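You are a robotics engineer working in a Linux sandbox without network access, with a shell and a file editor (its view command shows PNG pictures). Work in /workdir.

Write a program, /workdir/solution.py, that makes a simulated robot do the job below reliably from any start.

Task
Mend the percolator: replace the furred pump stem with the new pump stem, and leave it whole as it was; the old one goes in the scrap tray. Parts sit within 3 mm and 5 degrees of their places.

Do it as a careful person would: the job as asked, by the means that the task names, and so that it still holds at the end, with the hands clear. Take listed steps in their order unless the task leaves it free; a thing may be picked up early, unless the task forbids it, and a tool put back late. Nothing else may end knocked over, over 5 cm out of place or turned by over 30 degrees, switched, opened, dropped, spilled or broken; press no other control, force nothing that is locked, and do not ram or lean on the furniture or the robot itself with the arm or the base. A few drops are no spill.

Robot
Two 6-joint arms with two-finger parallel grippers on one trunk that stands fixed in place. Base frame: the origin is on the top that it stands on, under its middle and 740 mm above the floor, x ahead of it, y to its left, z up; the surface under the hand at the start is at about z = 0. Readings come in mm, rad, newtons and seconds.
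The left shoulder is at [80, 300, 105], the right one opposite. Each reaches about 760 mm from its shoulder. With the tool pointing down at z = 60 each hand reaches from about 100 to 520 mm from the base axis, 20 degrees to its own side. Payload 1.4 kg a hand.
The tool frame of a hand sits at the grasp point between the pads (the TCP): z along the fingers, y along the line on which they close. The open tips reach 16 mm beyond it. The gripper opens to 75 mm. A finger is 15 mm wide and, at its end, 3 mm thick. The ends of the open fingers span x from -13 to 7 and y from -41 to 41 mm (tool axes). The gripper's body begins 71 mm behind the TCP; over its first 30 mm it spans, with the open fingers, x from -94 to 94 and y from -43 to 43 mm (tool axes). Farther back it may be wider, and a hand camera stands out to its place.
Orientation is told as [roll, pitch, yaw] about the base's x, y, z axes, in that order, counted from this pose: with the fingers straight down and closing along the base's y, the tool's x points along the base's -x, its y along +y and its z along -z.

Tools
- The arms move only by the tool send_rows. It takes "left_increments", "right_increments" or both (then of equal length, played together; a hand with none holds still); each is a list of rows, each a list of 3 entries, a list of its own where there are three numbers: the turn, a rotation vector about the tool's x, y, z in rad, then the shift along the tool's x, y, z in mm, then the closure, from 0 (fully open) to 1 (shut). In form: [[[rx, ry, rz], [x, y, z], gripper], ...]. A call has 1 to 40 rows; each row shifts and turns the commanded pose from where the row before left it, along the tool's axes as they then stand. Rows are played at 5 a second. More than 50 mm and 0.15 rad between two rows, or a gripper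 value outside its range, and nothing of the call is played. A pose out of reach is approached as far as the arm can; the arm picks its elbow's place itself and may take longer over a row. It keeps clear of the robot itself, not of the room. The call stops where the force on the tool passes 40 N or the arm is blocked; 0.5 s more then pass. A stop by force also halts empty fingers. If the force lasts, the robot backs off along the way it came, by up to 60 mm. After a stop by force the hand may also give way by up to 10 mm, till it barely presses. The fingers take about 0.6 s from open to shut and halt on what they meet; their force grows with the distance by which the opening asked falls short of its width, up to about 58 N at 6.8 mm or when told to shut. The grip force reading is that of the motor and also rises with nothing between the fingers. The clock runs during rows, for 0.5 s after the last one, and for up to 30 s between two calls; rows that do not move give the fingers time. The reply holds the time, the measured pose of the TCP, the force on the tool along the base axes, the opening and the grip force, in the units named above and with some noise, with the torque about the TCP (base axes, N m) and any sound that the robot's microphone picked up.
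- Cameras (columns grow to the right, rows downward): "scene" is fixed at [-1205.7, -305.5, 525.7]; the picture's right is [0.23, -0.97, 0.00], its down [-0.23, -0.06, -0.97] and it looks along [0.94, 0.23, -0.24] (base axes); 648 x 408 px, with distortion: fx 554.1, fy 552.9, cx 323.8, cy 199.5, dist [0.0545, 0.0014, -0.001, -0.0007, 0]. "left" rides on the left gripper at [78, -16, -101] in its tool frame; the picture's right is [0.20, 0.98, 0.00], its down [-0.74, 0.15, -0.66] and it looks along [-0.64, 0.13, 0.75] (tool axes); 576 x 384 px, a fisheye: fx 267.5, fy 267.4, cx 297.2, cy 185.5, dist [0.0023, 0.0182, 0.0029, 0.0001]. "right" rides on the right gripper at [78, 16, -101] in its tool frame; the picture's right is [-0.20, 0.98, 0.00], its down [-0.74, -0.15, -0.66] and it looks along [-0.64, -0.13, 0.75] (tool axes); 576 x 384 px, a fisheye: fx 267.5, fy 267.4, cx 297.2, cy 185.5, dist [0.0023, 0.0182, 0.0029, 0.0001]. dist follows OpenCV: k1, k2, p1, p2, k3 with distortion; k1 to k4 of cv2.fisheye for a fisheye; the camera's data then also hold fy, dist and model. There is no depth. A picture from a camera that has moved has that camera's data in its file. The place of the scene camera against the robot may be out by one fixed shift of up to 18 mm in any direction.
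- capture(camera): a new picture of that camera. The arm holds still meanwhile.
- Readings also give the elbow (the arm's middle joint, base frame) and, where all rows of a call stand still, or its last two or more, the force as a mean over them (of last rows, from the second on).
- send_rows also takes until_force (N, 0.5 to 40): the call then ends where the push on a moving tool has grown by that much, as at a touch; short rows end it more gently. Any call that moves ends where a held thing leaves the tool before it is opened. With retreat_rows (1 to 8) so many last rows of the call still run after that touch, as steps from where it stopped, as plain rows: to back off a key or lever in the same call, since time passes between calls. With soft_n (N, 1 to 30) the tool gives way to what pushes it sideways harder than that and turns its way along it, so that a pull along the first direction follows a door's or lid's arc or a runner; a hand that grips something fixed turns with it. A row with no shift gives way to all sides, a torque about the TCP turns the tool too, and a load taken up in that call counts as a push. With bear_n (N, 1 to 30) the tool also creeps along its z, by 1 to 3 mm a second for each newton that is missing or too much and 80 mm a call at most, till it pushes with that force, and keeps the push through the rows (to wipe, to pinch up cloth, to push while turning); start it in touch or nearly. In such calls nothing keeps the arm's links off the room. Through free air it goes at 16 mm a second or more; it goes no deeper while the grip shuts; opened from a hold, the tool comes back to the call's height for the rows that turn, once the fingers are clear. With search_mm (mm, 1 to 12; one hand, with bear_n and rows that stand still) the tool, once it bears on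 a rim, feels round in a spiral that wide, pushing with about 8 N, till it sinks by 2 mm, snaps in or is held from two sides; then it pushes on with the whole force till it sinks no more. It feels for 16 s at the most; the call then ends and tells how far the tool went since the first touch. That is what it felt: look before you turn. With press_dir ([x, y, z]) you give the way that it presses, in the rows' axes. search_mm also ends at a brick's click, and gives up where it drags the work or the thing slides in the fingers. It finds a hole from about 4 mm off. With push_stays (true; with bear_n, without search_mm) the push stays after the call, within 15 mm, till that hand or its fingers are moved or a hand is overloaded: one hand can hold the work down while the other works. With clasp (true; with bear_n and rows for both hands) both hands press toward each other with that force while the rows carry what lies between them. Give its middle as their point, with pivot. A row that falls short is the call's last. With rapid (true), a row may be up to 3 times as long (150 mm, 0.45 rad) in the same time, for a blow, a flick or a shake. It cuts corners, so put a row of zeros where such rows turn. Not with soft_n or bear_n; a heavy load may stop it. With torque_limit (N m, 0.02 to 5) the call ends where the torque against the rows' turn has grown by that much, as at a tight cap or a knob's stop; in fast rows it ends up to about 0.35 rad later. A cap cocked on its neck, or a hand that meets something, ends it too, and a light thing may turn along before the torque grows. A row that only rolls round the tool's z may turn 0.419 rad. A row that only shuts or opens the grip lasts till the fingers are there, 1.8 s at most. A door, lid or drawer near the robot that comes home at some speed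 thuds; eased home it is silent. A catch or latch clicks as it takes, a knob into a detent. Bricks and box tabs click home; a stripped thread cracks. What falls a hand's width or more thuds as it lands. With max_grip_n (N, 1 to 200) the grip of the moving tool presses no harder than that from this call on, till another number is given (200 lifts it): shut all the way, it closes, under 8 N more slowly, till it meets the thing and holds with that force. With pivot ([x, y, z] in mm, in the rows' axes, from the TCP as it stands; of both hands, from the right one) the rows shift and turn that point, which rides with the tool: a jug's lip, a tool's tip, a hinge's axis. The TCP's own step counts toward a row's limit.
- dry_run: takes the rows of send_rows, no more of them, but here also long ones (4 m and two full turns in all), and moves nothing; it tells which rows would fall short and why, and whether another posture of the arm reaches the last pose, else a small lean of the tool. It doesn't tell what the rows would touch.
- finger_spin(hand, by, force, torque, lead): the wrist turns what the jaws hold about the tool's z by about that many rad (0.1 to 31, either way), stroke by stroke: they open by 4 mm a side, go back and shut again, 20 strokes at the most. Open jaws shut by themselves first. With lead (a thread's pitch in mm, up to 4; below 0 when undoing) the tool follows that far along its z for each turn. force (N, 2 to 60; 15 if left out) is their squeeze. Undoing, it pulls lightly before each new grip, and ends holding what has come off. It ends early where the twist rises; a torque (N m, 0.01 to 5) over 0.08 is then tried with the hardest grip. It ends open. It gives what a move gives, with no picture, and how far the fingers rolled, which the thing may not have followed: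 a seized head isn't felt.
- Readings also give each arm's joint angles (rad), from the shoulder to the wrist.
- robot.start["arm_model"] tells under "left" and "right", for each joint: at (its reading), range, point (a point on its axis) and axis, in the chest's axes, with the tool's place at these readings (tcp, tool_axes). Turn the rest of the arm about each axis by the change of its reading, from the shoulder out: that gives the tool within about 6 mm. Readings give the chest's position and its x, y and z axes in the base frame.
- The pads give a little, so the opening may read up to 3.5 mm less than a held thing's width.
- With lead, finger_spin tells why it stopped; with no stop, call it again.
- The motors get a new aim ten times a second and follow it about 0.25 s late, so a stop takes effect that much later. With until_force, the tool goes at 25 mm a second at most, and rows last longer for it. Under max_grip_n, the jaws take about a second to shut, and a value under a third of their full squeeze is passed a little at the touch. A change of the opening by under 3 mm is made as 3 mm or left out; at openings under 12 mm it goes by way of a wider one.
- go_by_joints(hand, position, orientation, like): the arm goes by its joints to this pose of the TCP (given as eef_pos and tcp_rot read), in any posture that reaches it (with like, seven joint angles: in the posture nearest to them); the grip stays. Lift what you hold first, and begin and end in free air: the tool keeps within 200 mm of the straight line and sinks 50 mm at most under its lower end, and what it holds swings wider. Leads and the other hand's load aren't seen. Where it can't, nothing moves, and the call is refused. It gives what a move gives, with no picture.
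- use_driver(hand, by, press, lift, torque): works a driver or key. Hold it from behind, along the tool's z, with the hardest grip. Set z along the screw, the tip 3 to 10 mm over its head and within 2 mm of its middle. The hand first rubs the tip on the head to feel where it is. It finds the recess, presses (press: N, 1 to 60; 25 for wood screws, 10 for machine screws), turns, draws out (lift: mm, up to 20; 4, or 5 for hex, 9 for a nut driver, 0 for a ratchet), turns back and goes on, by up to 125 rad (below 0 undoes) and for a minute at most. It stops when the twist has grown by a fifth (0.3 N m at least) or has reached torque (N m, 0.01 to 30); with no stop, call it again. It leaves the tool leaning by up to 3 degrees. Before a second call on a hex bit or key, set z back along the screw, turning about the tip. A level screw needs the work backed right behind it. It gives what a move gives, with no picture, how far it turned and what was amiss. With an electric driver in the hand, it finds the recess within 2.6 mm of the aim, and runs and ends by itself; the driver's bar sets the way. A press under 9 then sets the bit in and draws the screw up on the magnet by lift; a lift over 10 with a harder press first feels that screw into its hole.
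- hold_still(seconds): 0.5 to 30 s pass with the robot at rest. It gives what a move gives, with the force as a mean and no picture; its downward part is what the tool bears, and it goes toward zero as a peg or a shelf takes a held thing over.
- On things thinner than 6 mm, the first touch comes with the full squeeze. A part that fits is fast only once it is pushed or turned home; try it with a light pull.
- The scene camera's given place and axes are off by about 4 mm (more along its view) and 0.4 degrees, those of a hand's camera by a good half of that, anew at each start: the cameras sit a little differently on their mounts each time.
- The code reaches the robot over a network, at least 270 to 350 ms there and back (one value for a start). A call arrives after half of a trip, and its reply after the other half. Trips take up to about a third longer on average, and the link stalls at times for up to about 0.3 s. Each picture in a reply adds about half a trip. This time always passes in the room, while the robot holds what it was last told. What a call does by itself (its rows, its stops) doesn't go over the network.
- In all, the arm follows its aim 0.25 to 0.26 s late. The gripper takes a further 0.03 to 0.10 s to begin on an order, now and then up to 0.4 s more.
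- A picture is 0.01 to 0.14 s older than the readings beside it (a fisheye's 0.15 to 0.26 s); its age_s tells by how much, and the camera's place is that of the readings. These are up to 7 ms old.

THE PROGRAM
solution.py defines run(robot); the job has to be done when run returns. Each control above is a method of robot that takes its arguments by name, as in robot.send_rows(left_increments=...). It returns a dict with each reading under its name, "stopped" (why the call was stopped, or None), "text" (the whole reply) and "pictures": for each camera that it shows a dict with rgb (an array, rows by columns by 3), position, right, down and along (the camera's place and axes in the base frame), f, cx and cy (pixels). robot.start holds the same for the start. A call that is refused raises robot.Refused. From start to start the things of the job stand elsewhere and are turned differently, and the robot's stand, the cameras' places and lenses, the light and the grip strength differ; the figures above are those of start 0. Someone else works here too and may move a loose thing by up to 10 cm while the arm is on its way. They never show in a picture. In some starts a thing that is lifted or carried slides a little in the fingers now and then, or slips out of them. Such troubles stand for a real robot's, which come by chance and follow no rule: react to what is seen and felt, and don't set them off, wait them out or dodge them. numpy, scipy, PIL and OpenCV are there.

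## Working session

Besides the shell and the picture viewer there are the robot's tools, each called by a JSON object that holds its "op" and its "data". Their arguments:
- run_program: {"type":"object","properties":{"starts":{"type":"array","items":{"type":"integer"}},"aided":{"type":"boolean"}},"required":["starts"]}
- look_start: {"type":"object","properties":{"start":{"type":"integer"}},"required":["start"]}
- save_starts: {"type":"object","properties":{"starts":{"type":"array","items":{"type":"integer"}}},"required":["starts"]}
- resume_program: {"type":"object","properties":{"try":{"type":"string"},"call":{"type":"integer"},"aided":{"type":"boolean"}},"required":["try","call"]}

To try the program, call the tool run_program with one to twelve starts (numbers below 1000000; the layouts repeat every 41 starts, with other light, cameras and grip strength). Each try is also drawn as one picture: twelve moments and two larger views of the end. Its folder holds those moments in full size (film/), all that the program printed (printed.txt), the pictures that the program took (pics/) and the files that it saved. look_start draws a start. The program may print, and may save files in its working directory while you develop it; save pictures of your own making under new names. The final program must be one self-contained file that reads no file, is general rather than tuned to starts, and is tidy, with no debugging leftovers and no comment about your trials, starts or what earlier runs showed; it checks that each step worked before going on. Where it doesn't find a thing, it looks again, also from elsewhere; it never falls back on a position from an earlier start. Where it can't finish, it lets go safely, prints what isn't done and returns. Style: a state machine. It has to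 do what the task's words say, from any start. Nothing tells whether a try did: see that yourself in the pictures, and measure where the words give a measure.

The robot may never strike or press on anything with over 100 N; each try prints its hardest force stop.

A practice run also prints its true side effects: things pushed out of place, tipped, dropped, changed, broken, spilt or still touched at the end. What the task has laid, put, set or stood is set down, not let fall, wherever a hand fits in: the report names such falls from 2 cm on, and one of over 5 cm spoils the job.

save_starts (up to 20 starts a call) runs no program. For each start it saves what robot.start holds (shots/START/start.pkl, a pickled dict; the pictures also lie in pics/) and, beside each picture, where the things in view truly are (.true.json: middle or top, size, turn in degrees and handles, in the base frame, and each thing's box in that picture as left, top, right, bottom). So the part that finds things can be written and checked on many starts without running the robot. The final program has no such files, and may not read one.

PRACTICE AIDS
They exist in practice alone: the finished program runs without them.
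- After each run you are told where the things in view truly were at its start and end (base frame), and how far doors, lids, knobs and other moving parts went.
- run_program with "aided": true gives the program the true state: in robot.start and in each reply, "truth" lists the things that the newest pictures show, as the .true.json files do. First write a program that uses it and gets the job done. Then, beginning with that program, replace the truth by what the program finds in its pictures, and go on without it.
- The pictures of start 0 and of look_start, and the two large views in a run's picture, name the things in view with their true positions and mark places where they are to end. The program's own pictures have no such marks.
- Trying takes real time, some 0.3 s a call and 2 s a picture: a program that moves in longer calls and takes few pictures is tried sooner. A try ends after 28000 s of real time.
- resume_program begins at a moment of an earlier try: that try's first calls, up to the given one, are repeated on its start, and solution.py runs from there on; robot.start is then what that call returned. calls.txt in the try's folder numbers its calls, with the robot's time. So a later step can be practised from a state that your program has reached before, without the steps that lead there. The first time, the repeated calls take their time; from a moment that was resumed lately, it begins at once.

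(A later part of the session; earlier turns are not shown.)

```bash
cd /workdir && cat src/00_head.py src/10_geometry.py src/20_pictures.py
```

```text
"""Replaces the pump stem of a percolator."""

import itertools
from functools import cached_property

import cv2
import numpy as np
from scipy import ndimage
from scipy.sparse import coo_matrix
from scipy.sparse.csgraph import connected_components
from scipy.spatial import cKDTree
from scipy.spatial.transform import Rotation

# The gripper in the tool frame (mm); a finger's y counts from its pad.
FINGERTIP_CORNERS = np.array([[5.7, -39.5, 16.0], [5.7, 39.5, 16.0]])
FINGER_SOLIDS = [
    [(6, 0, 16), (6, 3, 16), (-4, 0, 16), (-4, 2, 16), (7, 0, 0), (7, 6, 0), (-13, 0, 0), (-13, 3, 0)],
    [(7, 0, 0), (7, 6, 0), (-13, 0, 0), (11, 0, -52), (11, 25, -52), (-62, 0, -58), (11, 25, -70), (11, 0, -70)],
]
PALM_SOLID = [(x, y, z) for x in (-45, 34) for y in (-46, 46) for z in (-71, -100)]
# Balls (x, y, z, radius) that cover a finger, and the rest of the hand.
FINGER_BALLS = np.array([(1, 2, 11, 5), (-3, 3, 0, 9), (-8, 5, -15, 13), (-2, 10, -33, 13), (-24, 6, -33, 13),
                         (-1, 12, -55, 15), (-28, 10, -55, 15), (-54, 6, -58, 15), (-80, 4, -67, 13)], float)
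HAND_BALLS = np.array([(x, y, -88, 22) for x in (-26, 16) for y in (-28, 28)]
                      + [(0, 0, z, 34) for z in (-118, -150, -186)] + [(55, 0, -120, 16), (86, 0, -110, 28)], float)
# The pole between the arms, as (radius, height) corners, and the plate under each arm.
POLE = [(50, 0), (50, 45), (38, 50), (38, 100), (22, 110), (22, 600)]
BASE_PLATE = (70.0, 200.0, 15.0)

UP = np.array([0.0, 0.0, 1.0])
FINGERS_DOWN = np.diag([-1.0, 1.0, -1.0])

FOUND = 0.5  # the share of a shape's edges that has to fit a picture
SOUND_ERROR = 0.55  # pixels by which features may miss after a good calibration
SURVEY_VIEWS = [  # degrees inward, radius, height, pitch, swing, roll
    (0, 270, 230, 25, 0, 0), (-40, 220, 210, 15, 0, 0), (-10, 200, 205, 15, 0, -25), (20, 260, 260, 35, -25, 20),
    (30, 200, 205, 15, 0, 0), (45, 270, 235, 25, 25, -25), (55, 200, 280, 40, 0, 0), (60, 190, 205, 15, 0, 25),
    (85, 180, 205, 15, 0, 0), (35, 280, 225, 22, 0, 0)]
def unit(v):
    v = np.asarray(v, float)
    return v / np.maximum(np.linalg.norm(v, axis=-1, keepdims=True), 1e-12)


def length(v):
    return float(np.linalg.norm(v))


def at_height(point, z):
    return np.array([point[0], point[1], z], float)


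def heading(angle):
    return np.array([np.cos(angle), np.sin(angle), 0.0])


def bearing(v):
    return float(np.arctan2(v[1], v[0]))


def wrap(angle):
    return (angle + np.pi) % (2 * np.pi) - np.pi


def turn(rotvec):
    """Rotation matrices of rotation vectors."""
    rotvec = np.asarray(rotvec, float)
    return Rotation.from_rotvec(rotvec.reshape(-1, 3)).as_matrix().reshape(rotvec.shape + (3,))


def turn_of(matrix):
    return Rotation.from_matrix(matrix).as_rotvec()


def turn_between(a, b):
    """The least rotation that takes direction a to direction b."""
    axis = np.cross(a, b)
    return turn(unit(axis) * np.arctan2(length(axis), np.dot(a, b)))


def lean_of(axis):
    """Degrees between an axis and the vertical."""
    return float(np.degrees(np.arccos(np.clip(axis[2], -1, 1))))


def orthonormal(matrix):
    u, _, vt = np.linalg.svd(np.asarray(matrix, float))
    return u @ vt


def pointing(yaw, pitch, roll=0.0):
    """Tool axes with the fingers raised by pitch degrees from straight down towards yaw (rad)."""
    return (turn([0, 0, yaw]) @ turn([0, -np.radians(pitch), 0]) @ FINGERS_DOWN
            @ turn([0, 0, np.radians(roll)]))


class Pose:
    """A place p and axes R."""

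    def __init__(self, p, R):
        self.p, self.R = np.array(p, float), np.array(R, float)

    def __mul__(self, other):
        return Pose(self.p + self.R @ other.p, self.R @ other.R)

    def inverse(self):
        return Pose(-self.R.T @ self.p, self.R.T)

    def to_world(self, points):
        return np.asarray(points, float) @ self.R.T + self.p

    def to_local(self, points):
        return (np.asarray(points, float) - self.p) @ self.R

    def shifted(self, shift):
        return Pose(self.p + shift, self.R)

    def towards(self, other, share):
        return Pose(self.p + share * (other.p - self.p),
                    self.R @ turn(share * turn_of(self.R.T @ other.R)))

    def angle_to(self, other):
        return length(turn_of(self.R.T @ other.R))


class Chain:
    """Kinematics of one arm, and how its true joint angles differ from the motors' readings."""

    JOINTS = [0, 1, 3, 4, 5, 6]
    SAG = np.radians([0, 0.05, 0.09, 0.4, 0.65, 0])  # rad for each N m of the links' weight

    def __init__(self, model, chest):
        self.zero = np.array(model["at"])[self.JOINTS]
        self.limits = np.array(model["range"])[self.JOINTS]
        self.points = chest.to_world(np.array(model["point"])[self.JOINTS])
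        self.axes = unit(np.array(model["axis"])[self.JOINTS]) @ chest.R.T
        self.tool = chest * Pose(model["tcp"], orthonormal(np.transpose(model["tool_axes"])))
        self.base = at_height(self.points[0], 0)
        self.offsets, self.shift = np.zeros(6), np.zeros(3)

    def frames(self, q):
        """Tool place and axes, and the joints' points and axes, for each row of joint angles."""
        q = np.atleast_2d(q)
        turns = turn((q - self.zero)[:, :, None] * self.axes)
        R, shift = np.tile(np.eye(3), (len(q), 1, 1)), np.zeros((len(q), 3))
        points, axes = np.empty((2, len(q), 6, 3))
        for j in range(6):
            points[:, j], axes[:, j] = R @ self.points[j] + shift, R @ self.axes[j]
            R = R @ turns[:, j]
            shift = points[:, j] - R @ self.points[j]
        return R @ self.tool.p + shift, R @ self.tool.R, points, axes

    def pose(self, q):
        p, R, _, _ = self.frames(q)
        return Pose(p[0], R[0])

    def slack(self, q):
        """True less read joint angles."""
        tcp, _, points, axes = self.frames(q)
        weights = [(1, 1.2, (points[:, 1] + points[:, 2]) / 2), (2, 0.9, (points[:, 2] + points[:, 3]) / 2),
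                   (3, 0.7, points[:, 3]), (5, 0.7, (points[:, 5] + tcp) / 2)]
        torque = np.zeros((len(tcp), 6))
        for last, mass, centre in weights:
            moments = np.cross(centre[:, None] - points, [0, 0, -0.0098 * mass])
            torque[:, :last + 1] += np.sum(moments * axes, axis=2)[:, :last + 1]
        return self.offsets + self.SAG * torque

    def true_pose(self, read_pose, q):
        """Where the tool truly is at these readings."""
        return (read_pose * self.pose(q).inverse() * self.pose(q + self.slack(q)[0])).shifted(self.shift)

    def solve(self, poses):
        """Read joint angles that truly give these poses, and their least distance to a joint's end."""
        p, R = np.array([t.p for t in poses]) - self.shift, np.array([t.R for t in poses])
        q = np.tile([0, 0.4, 1.3, 1.0, 1.57, 0.0], (len(p), 1))
        q[:, 0] = self.zero[0] + self.axes[0, 2] * (
            np.arctan2(p[:, 1] - self.base[1], p[:, 0] - self.base[0]) - bearing(self.tool.p - self.base))
        for _ in range(30):
            tcp, axes_now, points, axes = self.frames(q)
            error = np.hstack([(p - tcp) / 200, turn_of(R @ axes_now.transpose(0, 2, 1))])
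            if np.abs(error).max() < 1e-5:
                break
            jacobian = np.concatenate([np.cross(axes, tcp[:, None] - points) / 200, axes], axis=2)
            step = np.linalg.solve(jacobian @ jacobian.transpose(0, 2, 1) + 1e-3 * np.eye(6),
                                   jacobian @ error[:, :, None])[:, :, 0]
            step /= np.maximum(1, np.abs(step).max(axis=1, keepdims=True) / 0.5)
            q = np.clip(q + step, self.limits[:, 0] - 0.2, self.limits[:, 1] + 0.2)
        read = q - self.slack(q - self.offsets)
        both = np.stack([q, read])
        room = np.minimum(both - self.limits[:, 0], self.limits[:, 1] - both).min(axis=(0, 2))
        room = np.minimum(room, (read[:, 2] - 0.45) / 2)
        return read, np.where(np.abs(error).max(axis=1) < 2e-3, room, -1.0)
class Picture:
    """A hand camera's picture with the camera's pose."""

    def __init__(self, data):
        self.rgb = np.asarray(data["rgb"], np.uint8)
        self.focus = np.array([data["f"], data["fy"]], float)
        self.centre = np.array([data["cx"], data["cy"]], float)
        self.dist = np.array(data["dist"], float)
        self.read_pose = Pose(data["position"], orthonormal(
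            np.transpose([data["right"], data["down"], data["along"]])))
        self.camera = self.read_pose
        self.tool = None
        self.arm = None
        self.q = None
        self.usable = None

    def bend(self, angle):
        a2, k = angle * angle, self.dist
        return 1 + a2 * (k[0] + a2 * (k[1] + a2 * (k[2] + a2 * k[3])))

    def project_local(self, points):
        across = np.hypot(points[..., 0], points[..., 1]) + 1e-9
        angle = np.minimum(np.arctan2(across, points[..., 2]), 1.6)
        return points[..., :2] * (angle * self.bend(angle) / across)[..., None] * self.focus + self.centre

    def project(self, points):
        return self.project_local(self.camera.to_local(points))

    def local_rays(self, pixels):
        flat = (np.asarray(pixels, float) - self.centre) / self.focus
        bent = np.linalg.norm(flat, axis=-1) + 1e-12
        angle = bent
        for _ in range(8):
            angle = bent / self.bend(angle)
        return np.concatenate([flat * (np.sin(angle) / bent)[..., None], np.cos(angle)[..., None]], axis=-1)

    def rays(self, pixels):
        return self.local_rays(pixels) @ self.camera.R.T

    def mask_own_hand(self, width):
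        """Marks the pixels that show the room, not the fingers or the dark corners."""
        rows, cols = self.rgb.shape[:2]
        mask = np.zeros((rows, cols), np.uint8)
        cv2.circle(mask, tuple(int(c) for c in self.centre), int(1.1 * self.focus[0]), 1, -1)
        mask[:2], mask[-2:], mask[:, :2], mask[:, -2:] = 0, 0, 0, 0
        hand = np.zeros_like(mask)
        solids = [np.array(solid, float) * [1, side, 1] + [0, side * width / 2, 0]
                  for solid in FINGER_SOLIDS for side in (-1, 1)] + [np.array(PALM_SOLID, float)]
        for solid in solids:
            between = (solid[:, None] + solid[None]).reshape(-1, 3) / 2
            outline = cv2.convexHull(np.round(self.project(self.tool.to_world(between))).astype(np.int32))
            cv2.fillConvexPoly(hand, outline, 1)
        self.usable = (mask & (1 - cv2.dilate(hand, np.ones((5, 5), np.uint8)))).astype(np.float32)

    @cached_property
    def tones(self):
        """Smoothed colours on a scale that doesn't depend on the exposure."""
        rgb = self.rgb.astype(np.float32) + 4
        level = np.percentile(rgb[self.usable > 0].mean(axis=1), 50)
        return cv2.GaussianBlur(100 * np.sqrt(rgb / level), (0, 0), 0.7).astype(np.float32)

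    @cached_property
    def slopes(self):
        """Products of the colour gradients (xx, xy, yy) and the mask."""
        gx = cv2.Sobel(self.tones, cv2.CV_32F, 1, 0, scale=1 / 8)
        gy = cv2.Sobel(self.tones, cv2.CV_32F, 0, 1, scale=1 / 8)
        return np.dstack([(gx * gx).sum(2), (gx * gy).sum(2), (gy * gy).sum(2), self.usable])

    @cached_property
    def hues(self):
        """Logarithms of red and of blue over green."""
        logs = np.log(cv2.GaussianBlur(self.rgb.astype(np.float32) + 6, (0, 0), 1.0))
        return np.dstack([logs[..., 0] - logs[..., 1], logs[..., 2] - logs[..., 1]])


def sample(image, pixels):
    """Bilinear values of an image at pixels; zero outside it."""
    flat = pixels.reshape(-1, 2)
    grid = np.zeros((-(-len(flat) // 1024) * 1024, 2), np.float32)
    grid[:len(flat)] = flat
    values = cv2.remap(image, grid.reshape(-1, 1024, 2), None, cv2.INTER_LINEAR)
    return values.reshape(len(grid), -1)[:len(flat)].reshape(pixels.shape[:-1] + image.shape[2:])


def robust_fit(residuals, x, prior, spread, scale, rounds):
    """Gauss-Newton with Cauchy weights on the rows of residuals(x) and a normal prior on x."""
    x, spread = np.array(x, float), np.asarray(spread, float)
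    for _ in range(rounds):
        now = residuals(x)
        weights = 1 / np.sqrt(1 + np.sum(now * now, axis=1, keepdims=True) / scale ** 2) / scale
        steps = np.diag(np.minimum(spread, 1.0) * 1e-3)
        jacobian = np.stack([((residuals(x + step) - now) * weights).ravel() * s / step.sum()
                             for step, s in zip(steps, spread)], axis=1)
        normal = jacobian.T @ jacobian + np.eye(len(x))
        x -= spread * np.linalg.solve(normal, jacobian.T @ (now * weights).ravel() + (x - prior) / spread)
    return x


def find_fingertips(pictures):
    """Pixels of the two open fingertips, from pictures that differ in all but the hand."""
    first = pictures[0]
    light = np.percentile([p.rgb.max(axis=2) / np.median(p.rgb.max(axis=2)) for p in pictures], 60, axis=0)
    tips = []
    for corner in FINGERTIP_CORNERS:
        left, top = np.round(first.project(first.tool.to_world(corner))).astype(int) - 20
        patch = cv2.resize(light[top:top + 45, left:left + 41], None, fx=6, fy=6, interpolation=cv2.INTER_CUBIC)
        dark = patch < (np.percentile(patch, 4) + np.percentile(patch, 60)) / 2
        _, labels, stats, _ = cv2.connectedComponentsWithStats(dark.astype(np.uint8))
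        rows, cols = np.nonzero(labels == 1 + np.argmax(stats[1:, cv2.CC_STAT_AREA]))
        tip = np.array([cols[rows < rows.min() + 9].mean(), rows.min()])
        tips.append((tip + 0.5) / 6 - 0.5 + [left, top])
    return np.array(tips)


def track_features(pictures):
    """Picture numbers, track numbers and camera rays of features that several pictures share."""
    sift, matcher = cv2.SIFT_create(1500, contrastThreshold=0.02, enable_precise_upscale=True), cv2.BFMatcher()
    rays, marks = [], []
    for picture in pictures:
        grey = cv2.normalize(cv2.cvtColor(picture.rgb, cv2.COLOR_RGB2GRAY), None, 0, 255, cv2.NORM_MINMAX)
        points, described = sift.detectAndCompute(
            grey, cv2.erode(picture.usable.astype(np.uint8), np.ones((13, 13), np.uint8)))
        rays.append(picture.local_rays(np.array([k.pt for k in points]).reshape(-1, 2)))
        marks.append(described)
    first = np.cumsum([0] + [len(r) for r in rays])
    links = [np.zeros((0, 2), int)]
    for i, j in itertools.combinations(range(len(pictures)), 2):
        if min(len(rays[i]), len(rays[j])) < 20 or pictures[i].camera.R[:, 2] @ pictures[j].camera.R[:, 2] < 0.6:
            continue
        pairs = np.array([(a.queryIdx, a.trainIdx) for a, b in matcher.knnMatch(marks[i], marks[j], k=2)
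                          if a.distance < 0.72 * b.distance], int).reshape(-1, 2)
        a, b = rays[i][pairs[:, 0]], rays[j][pairs[:, 1]]
        if len(pairs) < 15:
            continue
        _, good = cv2.findEssentialMat(a[:, :2] / a[:, 2:], b[:, :2] / b[:, 2:], np.eye(3), cv2.RANSAC, 0.999, 0.003)
        if good is not None and good.sum() >= 12:
            links.append(pairs[good.ravel() > 0] + [first[i], first[j]])
    links = np.concatenate(links)
    _, track = connected_components(coo_matrix((np.ones(len(links)), links.T), shape=(first[-1],) * 2), directed=False)
    view = np.repeat(np.arange(len(pictures)), np.diff(first))
    seen = np.zeros((track.max() + 1, len(pictures)), int)
    np.add.at(seen, (track, view), 1)
    keep = ((seen.sum(axis=1) >= 2) & (seen.max(axis=1) == 1))[track]
    return view[keep], np.unique(track[keep], return_inverse=True)[1], np.concatenate(rays)[keep]


def triangulate(origins, rays, track):
    across = np.eye(3) - rays[:, :, None] * rays[:, None]
    member = coo_matrix((np.ones(len(track)), (track, np.arange(len(track))))).tocsr()
    matrices = (member @ across.reshape(-1, 9)).reshape(-1, 3, 3) + 1e-9 * np.eye(3)
    return np.linalg.solve(matrices, (member @ (across @ origins[:, :, None])[:, :, 0])[:, :, None])[:, :, 0]


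def calibrate(chain, read_mount, pictures, features):
    """Sets the chain's joint offsets from the pictures' features.

    Returns the camera's true mount and the features' median error in pixels.
    """
    view, track, rays = features
    if len(view) < 100:
        return read_mount, np.inf
    tips = find_fingertips(pictures)
    q = np.array([p.q for p in pictures])
    chain.offsets = np.zeros(6)
    sagged = q + chain.slack(q)
    residue = [p.read_pose * read_mount.inverse() * chain.pose(p.q).inverse() for p in pictures]
    residue_p, residue_R = np.array([r.p for r in residue]), np.array([r.R for r in residue])

    def mount_of(x):
        return read_mount * Pose(x[3:], turn(x[:3]))

    def residuals(offsets, mount_error):
        mount = mount_of(mount_error)
        p, R, _, _ = chain.frames(sagged + offsets)
        places = (residue_R @ (p + R @ mount.p)[:, :, None])[:, :, 0] + residue_p
        world_rays = ((residue_R @ R @ mount.R)[view] @ rays[:, :, None])[:, :, 0]
        sight = unit(triangulate(places[view], world_rays, track)[track] - places[view])
        return np.cross(sight, world_rays) * pictures[0].focus[0]

    def tip_residuals(mount_error):
        return pictures[0].project_local(mount_of(mount_error).to_local(FINGERTIP_CORNERS)) - tips

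    def error(x):
        return float(np.median(np.linalg.norm(residuals(x[:6], x[6:]), axis=1)))

    spread = np.r_[np.radians([0.3, 0.5, 0.5, 3, 3, 3]), [0.004] * 3, 2.0, 2.0, 6.0]
    kinship = np.sqrt(200 / len(view))  # the features' errors aren't independent
    x = np.zeros(12)
    for scale in (8.0, 3.0, 1.5):
        x[6:] = robust_fit(tip_residuals, x[6:], 0, spread[6:], scale, 4)
    for scale in (20.0, 6.0, 2.0, 0.8):
        x[:6] = robust_fit(lambda offsets: residuals(offsets, x[6:]), x[:6], 0, kinship * spread[:6], scale, 5)
    if error(x) > SOUND_ERROR:
        x = robust_fit(lambda y: np.vstack([residuals(y[:6], y[6:])] + [np.pad(tip_residuals(y[6:]), [(0, 0), (0, 1)])] * 15),
                       x, 0, kinship * spread, 1.0, 6)
    chain.offsets = x[:6]
    chain.shift = chain.tool.p - chain.pose(chain.zero + chain.slack(chain.zero)[0]).p
    return mount_of(x[6:]), error(x)
```

```bash
cd /workdir && cat src/25_shapes.py src/26_parts.py src/30_arm.py
```

```text
class Shape:
    """A turned part: its outline of (radius, height) corners, and which of its edges show in pictures."""

    def __init__(self, outline, rings, sides=()):
        self.outline = np.array(outline, float)
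        self.rings, self.sides = np.array(rings, float), np.array(sides, float).reshape(-1, 4)
        self.radius, self.height = self.outline.max(axis=0)

    def middle(self, pose):
        return pose.to_world(self.height / 2 * UP)

    def lying(self, place, yaw):
        """The pose on its side on the table, with its middle over place and its top towards yaw."""
        low, high = self.outline[1, 0], self.outline[-2, 0]
        slope = np.arctan2(low - high, self.height)
        return Pose(at_height(place - self.height / 2 * np.cos(slope) * heading(yaw), low * np.cos(slope)),
                    turn([0, 0, yaw]) @ turn([0, np.pi / 2 + slope, 0]))

    def edges(self, eye):
        """Points and directions of the edges, as seen from eye (all in the part's frame)."""
        points, directions = [], []
        for r, z in self.rings:
            angles = np.linspace(0, 2 * np.pi, int(14 + 1.3 * r), endpoint=False) + bearing(eye)
            points.append(np.stack([r * np.cos(angles), r * np.sin(angles), np.full(len(angles), z)], axis=1))
            directions.append(np.stack([-np.sin(angles), np.cos(angles), 0 * angles], axis=1))
        for r0, z0, r1, z1 in self.sides:
            r, z = np.linspace((r0, z0), (r1, z1), int(min(z1 - z0, 70) / 3) + 2).T
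            slope = (r1 - r0) / (z1 - z0)
            cosine = (r0 + slope * (eye[2] - z0)) / max(np.hypot(eye[0], eye[1]), 1e-6)
            for side in (-1, 1) if abs(cosine) < 1 else ():
                out = heading(bearing(eye) + side * np.arccos(cosine))
                points.append(r[:, None] * out + z[:, None] * UP)
                directions.append(np.tile(unit(slope * out + UP), (len(r), 1)))
        return np.concatenate(points), np.concatenate(directions)

    def hides(self, points, eye):
        """Which of the points this shape hides from the eye (all in the part's frame)."""
        way = unit(eye[:2] - points[:, :2])
        hidden = np.abs(way[:, 0] * eye[1] - way[:, 1] * eye[0]) < self.radius
        points = points[hidden]
        sight = eye - points
        (r0, z0), (r1, z1) = self.outline[:-1].T, self.outline[1:].T
        r0, r1, z1 = r0 - 0.15, r1 - 0.15, np.where(np.abs(z1 - z0) < 0.01, z0 - 0.01, z1)
        slope = (r1 - r0) / (z1 - z0)
        r, rise = r0 + slope * (points[:, 2:] - z0), slope * sight[:, 2:]
        a = np.sum(sight[:, :2] ** 2, axis=1, keepdims=True) - rise ** 2
        b = np.sum(sight[:, :2] * points[:, :2], axis=1, keepdims=True) - rise * r
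        c = np.sum(points[:, :2] ** 2, axis=1, keepdims=True) - r ** 2
        square = b * b - a * c
        share = (np.array([-1, 1])[:, None, None] * np.sqrt(np.abs(square)) - b) / a
        along = (points[:, 2:] + share * sight[:, 2:] - z0) / (z1 - z0)
        hit = (square > 0) & (along >= 0) & (along <= 1) & (share < 1)
        hidden[hidden] = np.any(hit & (share * np.linalg.norm(sight, axis=1, keepdims=True) > 1.5), axis=(0, 2))
        return hidden


def upright(place):
    return Pose(place, np.eye(3))


def in_view(points, picture, screens):
    """Which of the points lie in the picture, hidden neither by the hand nor by a (shape, pose) of screens."""
    shown = sample(picture.usable, picture.project(points)) > 0.99
    for screen, place in screens:
        shown[shown] = ~screen.hides(place.to_local(points[shown]), place.to_local(picture.camera.p))
    return shown


def visible_edges(shape, pose, picture, screens):
    """Points and directions, in the part's frame, of the edges in view."""
    points, directions = shape.edges(pose.to_local(picture.camera.p))
    shown = in_view(pose.to_world(points), picture, [(shape, pose), *screens])
    return points[shown], directions[shown]


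def in_picture(picture, points, directions):
    """Pixels of edge points, and the unit normals of the edges there."""
    pixels = picture.project(points)
    along = unit(picture.project(points + 0.5 * directions) - pixels)
    return pixels, along[..., ::-1] * [-1, 1]


def edge_strength(picture, pixels, normals):
    """How much more the colour changes across these edges than along them, and whether they are in view."""
    xx, xy, yy, usable = np.moveaxis(sample(picture.slopes, pixels), -1, 0)
    nx, ny = normals[..., 0], normals[..., 1]
    across = np.maximum(nx * nx * xx + 2 * nx * ny * xy + ny * ny * yy, 0)
    return np.maximum(np.sqrt(across) - np.sqrt(np.maximum(xx + yy - across, 0)), 0), usable > 0.99


def likeness(shape, poses, pictures, screens=(), thin=1):
    """How well the pictures show the shape at each of these poses, which lie close together."""
    places, axes = np.array([t.p for t in poses]), np.array([t.R for t in poses])
    total, count = np.zeros((2, len(poses)))
    for picture in pictures:
        points, directions = visible_edges(shape, poses[len(poses) // 2], picture, screens)
        if len(points):
            strength, usable = edge_strength(picture, *in_picture(
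                picture, places[:, None] + points[::thin] @ axes.transpose(0, 2, 1),
                directions[::thin] @ axes.transpose(0, 2, 1)))
            total += np.sum(usable * strength / (strength + 4), axis=1)
            count += usable.sum(axis=1)
    return total / (count + 10)


def match_edges(shape, pose, picture, screens, reach):
    """Edge points in the part's frame, with the pixels and normals of the picture's edges nearest to them."""
    points, directions = visible_edges(shape, pose, picture, screens)
    pixels, normals = in_picture(picture, pose.to_world(points), directions @ pose.R.T)
    offsets = np.arange(-reach - 0.5, reach + 0.6, 0.5)
    if not len(points):
        return points, pixels, normals, np.zeros(0)
    strength, usable = edge_strength(picture, pixels[:, None] + offsets[:, None] * normals[:, None], normals[:, None])
    inner = strength[:, 1:-1]
    peaks = (inner >= strength[:, :-2]) & (inner > strength[:, 2:]) & usable[:, :-2] & usable[:, 2:]
    worth = peaks * inner / (inner + 4) * np.exp(-0.5 * (offsets[1:-1] / reach) ** 2)
    rows, best = np.arange(len(points)), worth.argmax(axis=1)
    before, peak, after = (strength[rows, best + i] for i in range(3))
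    offset = offsets[best + 1] + 0.25 * (after - before) / np.maximum(2 * peak - before - after, 1e-6)
    weight = np.where(worth[rows, best] > 0, peak / (peak + 4), 0) * (peak > 1.2)
    return points, pixels + np.where(weight > 0, offset, 0)[:, None] * normals, normals, weight


def fit_shape(shape, guess, pictures, screens=(), spread=(5, 5, 3, 0.002, 0.002), reaches=(3, 2, 1.5, 1.5), prior=None):
    """The pose near guess at which the shape's edges fit the pictures, and the share of them that do.

    spread tells how far the place (mm) and the lean (rad) may well be from prior, or else from guess.
    """
    prior = prior or guess

    def pose_of(x):
        return Pose(prior.p + x[:3], prior.R @ turn([x[3], x[4], 0]))

    def residuals(x):
        pose = pose_of(x)
        return np.concatenate([np.sum((picture.project(pose.to_world(points)) - pixels) * normals, axis=1) * weight
                               for picture, (points, pixels, normals, weight) in zip(pictures, matches)])[:, None]

    x = np.concatenate([guess.p - prior.p, np.cross(UP, guess.R[:, 2] @ prior.R)[:2]])
    for reach in reaches:
        matches = [match_edges(shape, pose_of(x), picture, screens, reach) for picture in pictures]
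        x = robust_fit(residuals, x, 0, spread, 0.25 * reach, 3)
    weights = np.concatenate([match[3] for match in matches])
    fitting = (weights > 0) & (np.abs(residuals(x)[:, 0]) < weights)
    return pose_of(x), float(fitting.sum() / (len(weights) + 5))


def span(reach, step):
    """Values from -reach to reach, with 0 in the middle."""
    count = int(round(reach / step))
    return step * np.arange(-count, count + 1)


def best_fit(shape, poses, pictures, screens, spread, prior, tries=4):
    """Fits the shape from the likeliest few of these poses; returns the best pose and its share of fitting edges."""
    scores = likeness(shape, poses, pictures, screens, thin=2)
    marks = np.array([np.concatenate([pose.p, 40 * pose.R[:, 2]]) for pose in poses])
    fits = []
    for _ in range(tries):
        best = int(np.argmax(scores))
        fits.append(fit_shape(shape, poses[best], pictures, screens, spread, prior=prior))
        scores[np.linalg.norm(marks - marks[best], axis=1) < 2.0] = -1
    return max(fits, key=lambda fit: likeness(shape, [fit[0]], pictures, screens)[0])


def fit_standing(shape, guess, pictures, screens=(), across=6.0, height=4.0, lean=0.003):
    """Fits a shape that stands within so many mm of guess."""
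    poses = [guess.shifted([x, y, z]) for x in span(across, 1.0) for y in span(across, 1.0) for z in span(height, 1.3)]
    return best_fit(shape, poses, pictures, screens, (across, across, max(height / 2, 0.05), lean, lean), guess)


def fit_lying(shape, guess, pictures, screens=()):
    """Fits a shape that lies near guess; the shorter it is, the more it may be turned from there."""
    middle, yaw = shape.middle(guess), bearing(guess.R[:, 2])
    offsets = [x * heading(yaw) + y * heading(yaw + np.pi / 2)
               for x in span(5 + shape.height / 8, 1.5) for y in span(6, 1.2)]
    guesses = []
    for angle in yaw + span(min(24 / shape.height, np.pi / 2), 3 / shape.height):
        pose = shape.lying(middle, angle)
        scores = likeness(shape, [pose.shifted(offset) for offset in offsets], pictures, screens, thin=2)
        guesses.append((scores.max(), pose.shifted(offsets[np.argmax(scores)])))
    fits = [fit_shape(shape, pose, pictures, screens, (3, 3, 2, 0.1, 0.02))
            for _, pose in sorted(guesses, key=lambda entry: -entry[0])[:4]]
    return max(fits, key=lambda fit: likeness(shape, [fit[0]], pictures, screens)[0])


def fit_spring(place, pictures, screens):
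    """Fits the spring, which stands or lies on the table near place."""
    fits = [fit_standing(SPRING, upright(at_height(place, 0)), pictures, screens, height=2.6),
            fit_lying(SPRING, SPRING.lying(place, 0), pictures, screens)]
    return max(fits, key=lambda fit: likeness(SPRING, [fit[0]], pictures, screens)[0])


def fit_held(shape, guess, picture, pivot):
    """Fits a shape that may have slid down between the fingers and turned about the point pivot."""
    across = picture.tool.R[:, 1]
    level = unit(np.cross(across, UP))
    turned = [Pose(pivot, turn(across * angle)) * guess.shifted(-pivot) for angle in span(0.21, 0.03)]
    fits = []
    for slide in (0, 9, 18):
        poses = [pose.shifted(x * level + (z - slide) * UP) for pose in turned for x in span(5, 1.0) for z in span(5, 1.0)]
        pose, share = best_fit(shape, poses, [picture], (), (4, 4, 4, 0.05, 0.05), guess.shifted(-slide * UP), tries=5)
        fits.append((share * likeness(shape, [pose], [picture])[0] * (1 - 0.005 * slide), pose, share))
    return max(fits, key=lambda fit: fit[0])[1:]
POT = Shape(outline=[(0, 0), (57, 0), (52.3, 124), (49.2, 124), (53, 4), (0, 4)], rings=[(52.4, 122.4), (49.2, 124)])
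LID = Shape(outline=[(0, 0), (49, 0), (49, 6), (53.7, 6), (53.7, 7), (35, 15), (14, 20), (14.5, 40), (11, 46), (0, 47)],
            rings=[(53.7, 7), (11.1, 45.3)], sides=[(14.3, 22, 14.5, 38)])
SPREADER = Shape(outline=[(0, 0), (43.2, 0), (43.2, 1), (10.2, 6), (10.2, 14.2), (0, 14.2)],
                 rings=[(43.2, 1), (10.1, 14), (3.9, 14)], sides=[(10.1, 8, 10.1, 13.5)])
BASKET = Shape(outline=[(0, 0), (43.1, 0), (43.1, 38.2), (42.1, 39.2), (40.3, 39.2), (40.3, 2.7), (6.8, 2.7),
                        (6.8, 38.7), (0, 39)],
               rings=[(43.1, 38.4), (40.1, 39), (6.9, 38.7), (3.8, 39), (43.1, 1), (40.1, 2.7)],
               sides=[(6.8, 8, 6.8, 37), (43.1, 4, 43.1, 36)])
STEM = Shape(outline=[(0, 0), (30, 0), (30, 2.5), (18, 9), (3.5, 13), (3.5, 53), (8, 53), (8, 55), (3.5, 55),
                      (3.5, 136.3), (0, 136.3)],
             rings=[(30.1, 2.5), (8, 53.7), (3.2, 136.3)], sides=[(3.5, 15, 3.5, 50), (3.5, 73, 3.5, 134)])
SPRING = Shape(outline=[(0, 0), (6.8, 0), (6.8, 16), (0, 16)], rings=[(6.5, 15.5), (6.5, 0.5)], sides=[(7, 1, 7, 15)])

# Middle lines of the pot's handle and spout (mm from its axis towards the handle, height).
HANDLE = np.array([(66, 112), (76, 112), (87, 112), (94, 107), (98, 101), (98, 90), (97, 80), (96, 70), (96, 59),
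                   (95, 48), (91, 42), (85, 37), (76, 35), (67, 34)], float)
SPOUT = np.linspace((-58, 65), (-87, 118), 8)
BEAD = Shape(outline=[(0, -8), (8, -8), (8, 8), (0, 8)], rings=[])  # a short piece of either
TRAY_SIZE = (200.0, 110.0, 28.0)
TRAY_FLOOR = 4.0
HANDLE_OPENING = 44.0
class Trouble(Exception):
    """A step didn't come off."""


class Moved(Trouble):
    """A thing isn't where it was last seen."""


class Hemmed(Trouble):
    """An arm has no clear way."""


class Slipped(Trouble):
    """The held part is gone."""


class Arm:
    """One arm with its camera. Poses are true ones, save those named read."""

    def __init__(self, robot, side):
        self.robot, self.side = robot, side
        start = robot.start
        chest = Pose(start["chest position"], orthonormal(np.transpose(start["chest axes"])))
        self.chain = Chain(start["arm_model"][side], chest)
        self.base = self.chain.base
        self.inward = -np.sign(self.base[1])
        self.take_readings(start)
        self.read_mount = self.read_pose.inverse() * Picture(start["pictures"][side]).read_pose
        self.mount = self.read_mount
        self.command = self.read_pose
        self.lag = np.zeros(3)
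        self.aim = self.pose
        self.closure = 0.0
        self.heard = ""
        self.rest = self.posed(-52, 300, 220, 25)

    def take_readings(self, reply):
        def reading(name):
            return np.array(reply[f"{self.side}_{name}"], float)
        self.read_pose = Pose(reading("eef_pos"),
                              Rotation.from_euler("xyz", reading("tcp_rot")).as_matrix() @ FINGERS_DOWN)
        self.q = reading("joint angles")[Chain.JOINTS]
        self.force = reading("contact_force")
        self.width, self.squeeze = float(reading("width")), float(reading("grip_force"))

    @property
    def pose(self):
        return self.chain.true_pose(self.read_pose, self.q)

    def spot(self, angle, radius, z):
        """A point so many degrees inward from straight ahead of the arm's base."""
        return at_height(self.base + radius * heading(self.inward * np.radians(angle)), z)

    def posed(self, angle, radius, z, pitch, swing=0, roll=0):
        """The pose at that spot; swing and roll are degrees inward."""
        point = self.spot(angle, radius, z)
        return Pose(point, pointing(self.outward(point) + self.inward * np.radians(swing), pitch, self.inward * roll))

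    def outward(self, point):
        return bearing(point - self.base)

    def look(self):
        picture = Picture(self.robot.capture(camera=self.side)["pictures"][self.side])
        picture.q, picture.arm = self.q, self
        self.locate(picture)
        picture.mask_own_hand(self.width)
        return picture

    def locate(self, picture):
        picture.tool = self.chain.true_pose(picture.read_pose * self.read_mount.inverse(), picture.q)
        picture.camera = picture.tool * self.mount

    def commands_for(self, poses):
        p, R, _, _ = self.chain.frames(self.chain.solve(poses)[0])
        return [Pose(place + self.lag, axes) for place, axes in zip(p, R)]

    def rows_for(self, commands):
        steps = [a.inverse() * b for a, b in zip([self.command] + commands, commands)]
        return [[turn_of(step.R).tolist(), step.p.tolist(), self.closure] for step in steps]

    def play(self, commands, **options):
        """Sends one call of rows and keeps track of the commanded pose."""
        reply = self.robot.send_rows(**{f"{self.side}_increments": self.rows_for(commands)}, **options)
        self.take_readings(reply)
        if "on the row's line" in reply["text"]:
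            self.command = nearest_along([self.command] + commands, self.read_pose.p)
        elif reply["stopped"] or "out of reach" in reply["text"] or "now the measured" in reply["text"]:
            self.command, self.lag = self.read_pose, np.zeros(3)
        else:
            self.command = commands[-1]
        self.heard += "".join(line for line in reply["text"].splitlines() if line.startswith("heard"))
        if "left the tool" in reply["text"]:
            self.aim = self.pose
            raise Slipped(f"something slipped from the {self.side} hand")
        return reply

    def move(self, *goals, step=25.0, **options):
        """Goes through the goals on straight lines. Returns the last reply."""
        commands = [self.command]
        for command in self.commands_for(in_steps([self.aim, *goals], step)):
            commands += in_steps([commands[-1], command], 45.0, 0.14)
        for i in range(1, len(commands), 40):
            reply = self.play(commands[i:i + 40], **options)
            if reply["stopped"] or self.command is not commands[i:i + 40][-1]:
                break
        self.aim = goals[-1] if self.command is commands[-1] else self.pose
        return reply

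    def settle(self, goal, tolerance, step=25.0):
        """Goes to the goal and takes out what the soft joints leave of the way; for use in free air."""
        if goal is not self.aim:
            self.move(goal, step=step)
        for share in (0.9, 0.6, 0.6, 0.6):
            miss = goal.p - self.pose.p
            if not tolerance < length(miss) < 12 or goal is not self.aim:
                break
            self.lag = self.lag + share * miss
            self.move(goal)
        if length(goal.p - self.pose.p) > tolerance + 3:
            raise Trouble(f"the {self.side} hand doesn't get to its place")

    def feel(self, goal, force, step, slack=0.0):
        """Goes to the goal until something bears against the hand. Returns how far it stays from there.

        The joints' friction can feel like a touch, so a stop farther off than slack has to come twice.
        """
        short = np.inf
        while self.move(goal, step=step, until_force=force)["stopped"]:
            self.aim = Pose(self.pose.p, goal.R)
            before, short = short, length(goal.p - self.pose.p)
            if short < slack or before - short < 1.5:
                return short
        return 0.0 if self.aim is goal else length(goal.p - self.pose.p)

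    def grip(self, opening, force=None):
        """Opens to so many mm, or with 0 shuts with that force."""
        self.closure = 1 - opening / 75
        options = {} if force is None else {"max_grip_n": force}
        return self.play([self.command] * (2 if force is None else 4), **options)


def in_steps(poses, step, angle=0.1):
    """The poses after the first, with more between them where they lie far apart."""
    result = []
    for a, b in zip(poses, poses[1:]):
        count = int(max(1, np.ceil(length(b.p - a.p) / step), np.ceil(a.angle_to(b) / angle)))
        result += [a.towards(b, i / count) for i in range(1, count)] + [b]
    return result


def nearest_along(poses, point):
    """The pose on the way through the poses that is nearest to the point."""
    shares = [np.dot(point - a.p, b.p - a.p) / max(length(b.p - a.p) ** 2, 1e-9) for a, b in zip(poses, poses[1:])]
    return min((a.towards(b, np.clip(share, 0, 1)) for a, b, share in zip(poses, poses[1:], shares)),
               key=lambda pose: length(pose.p - point))
```

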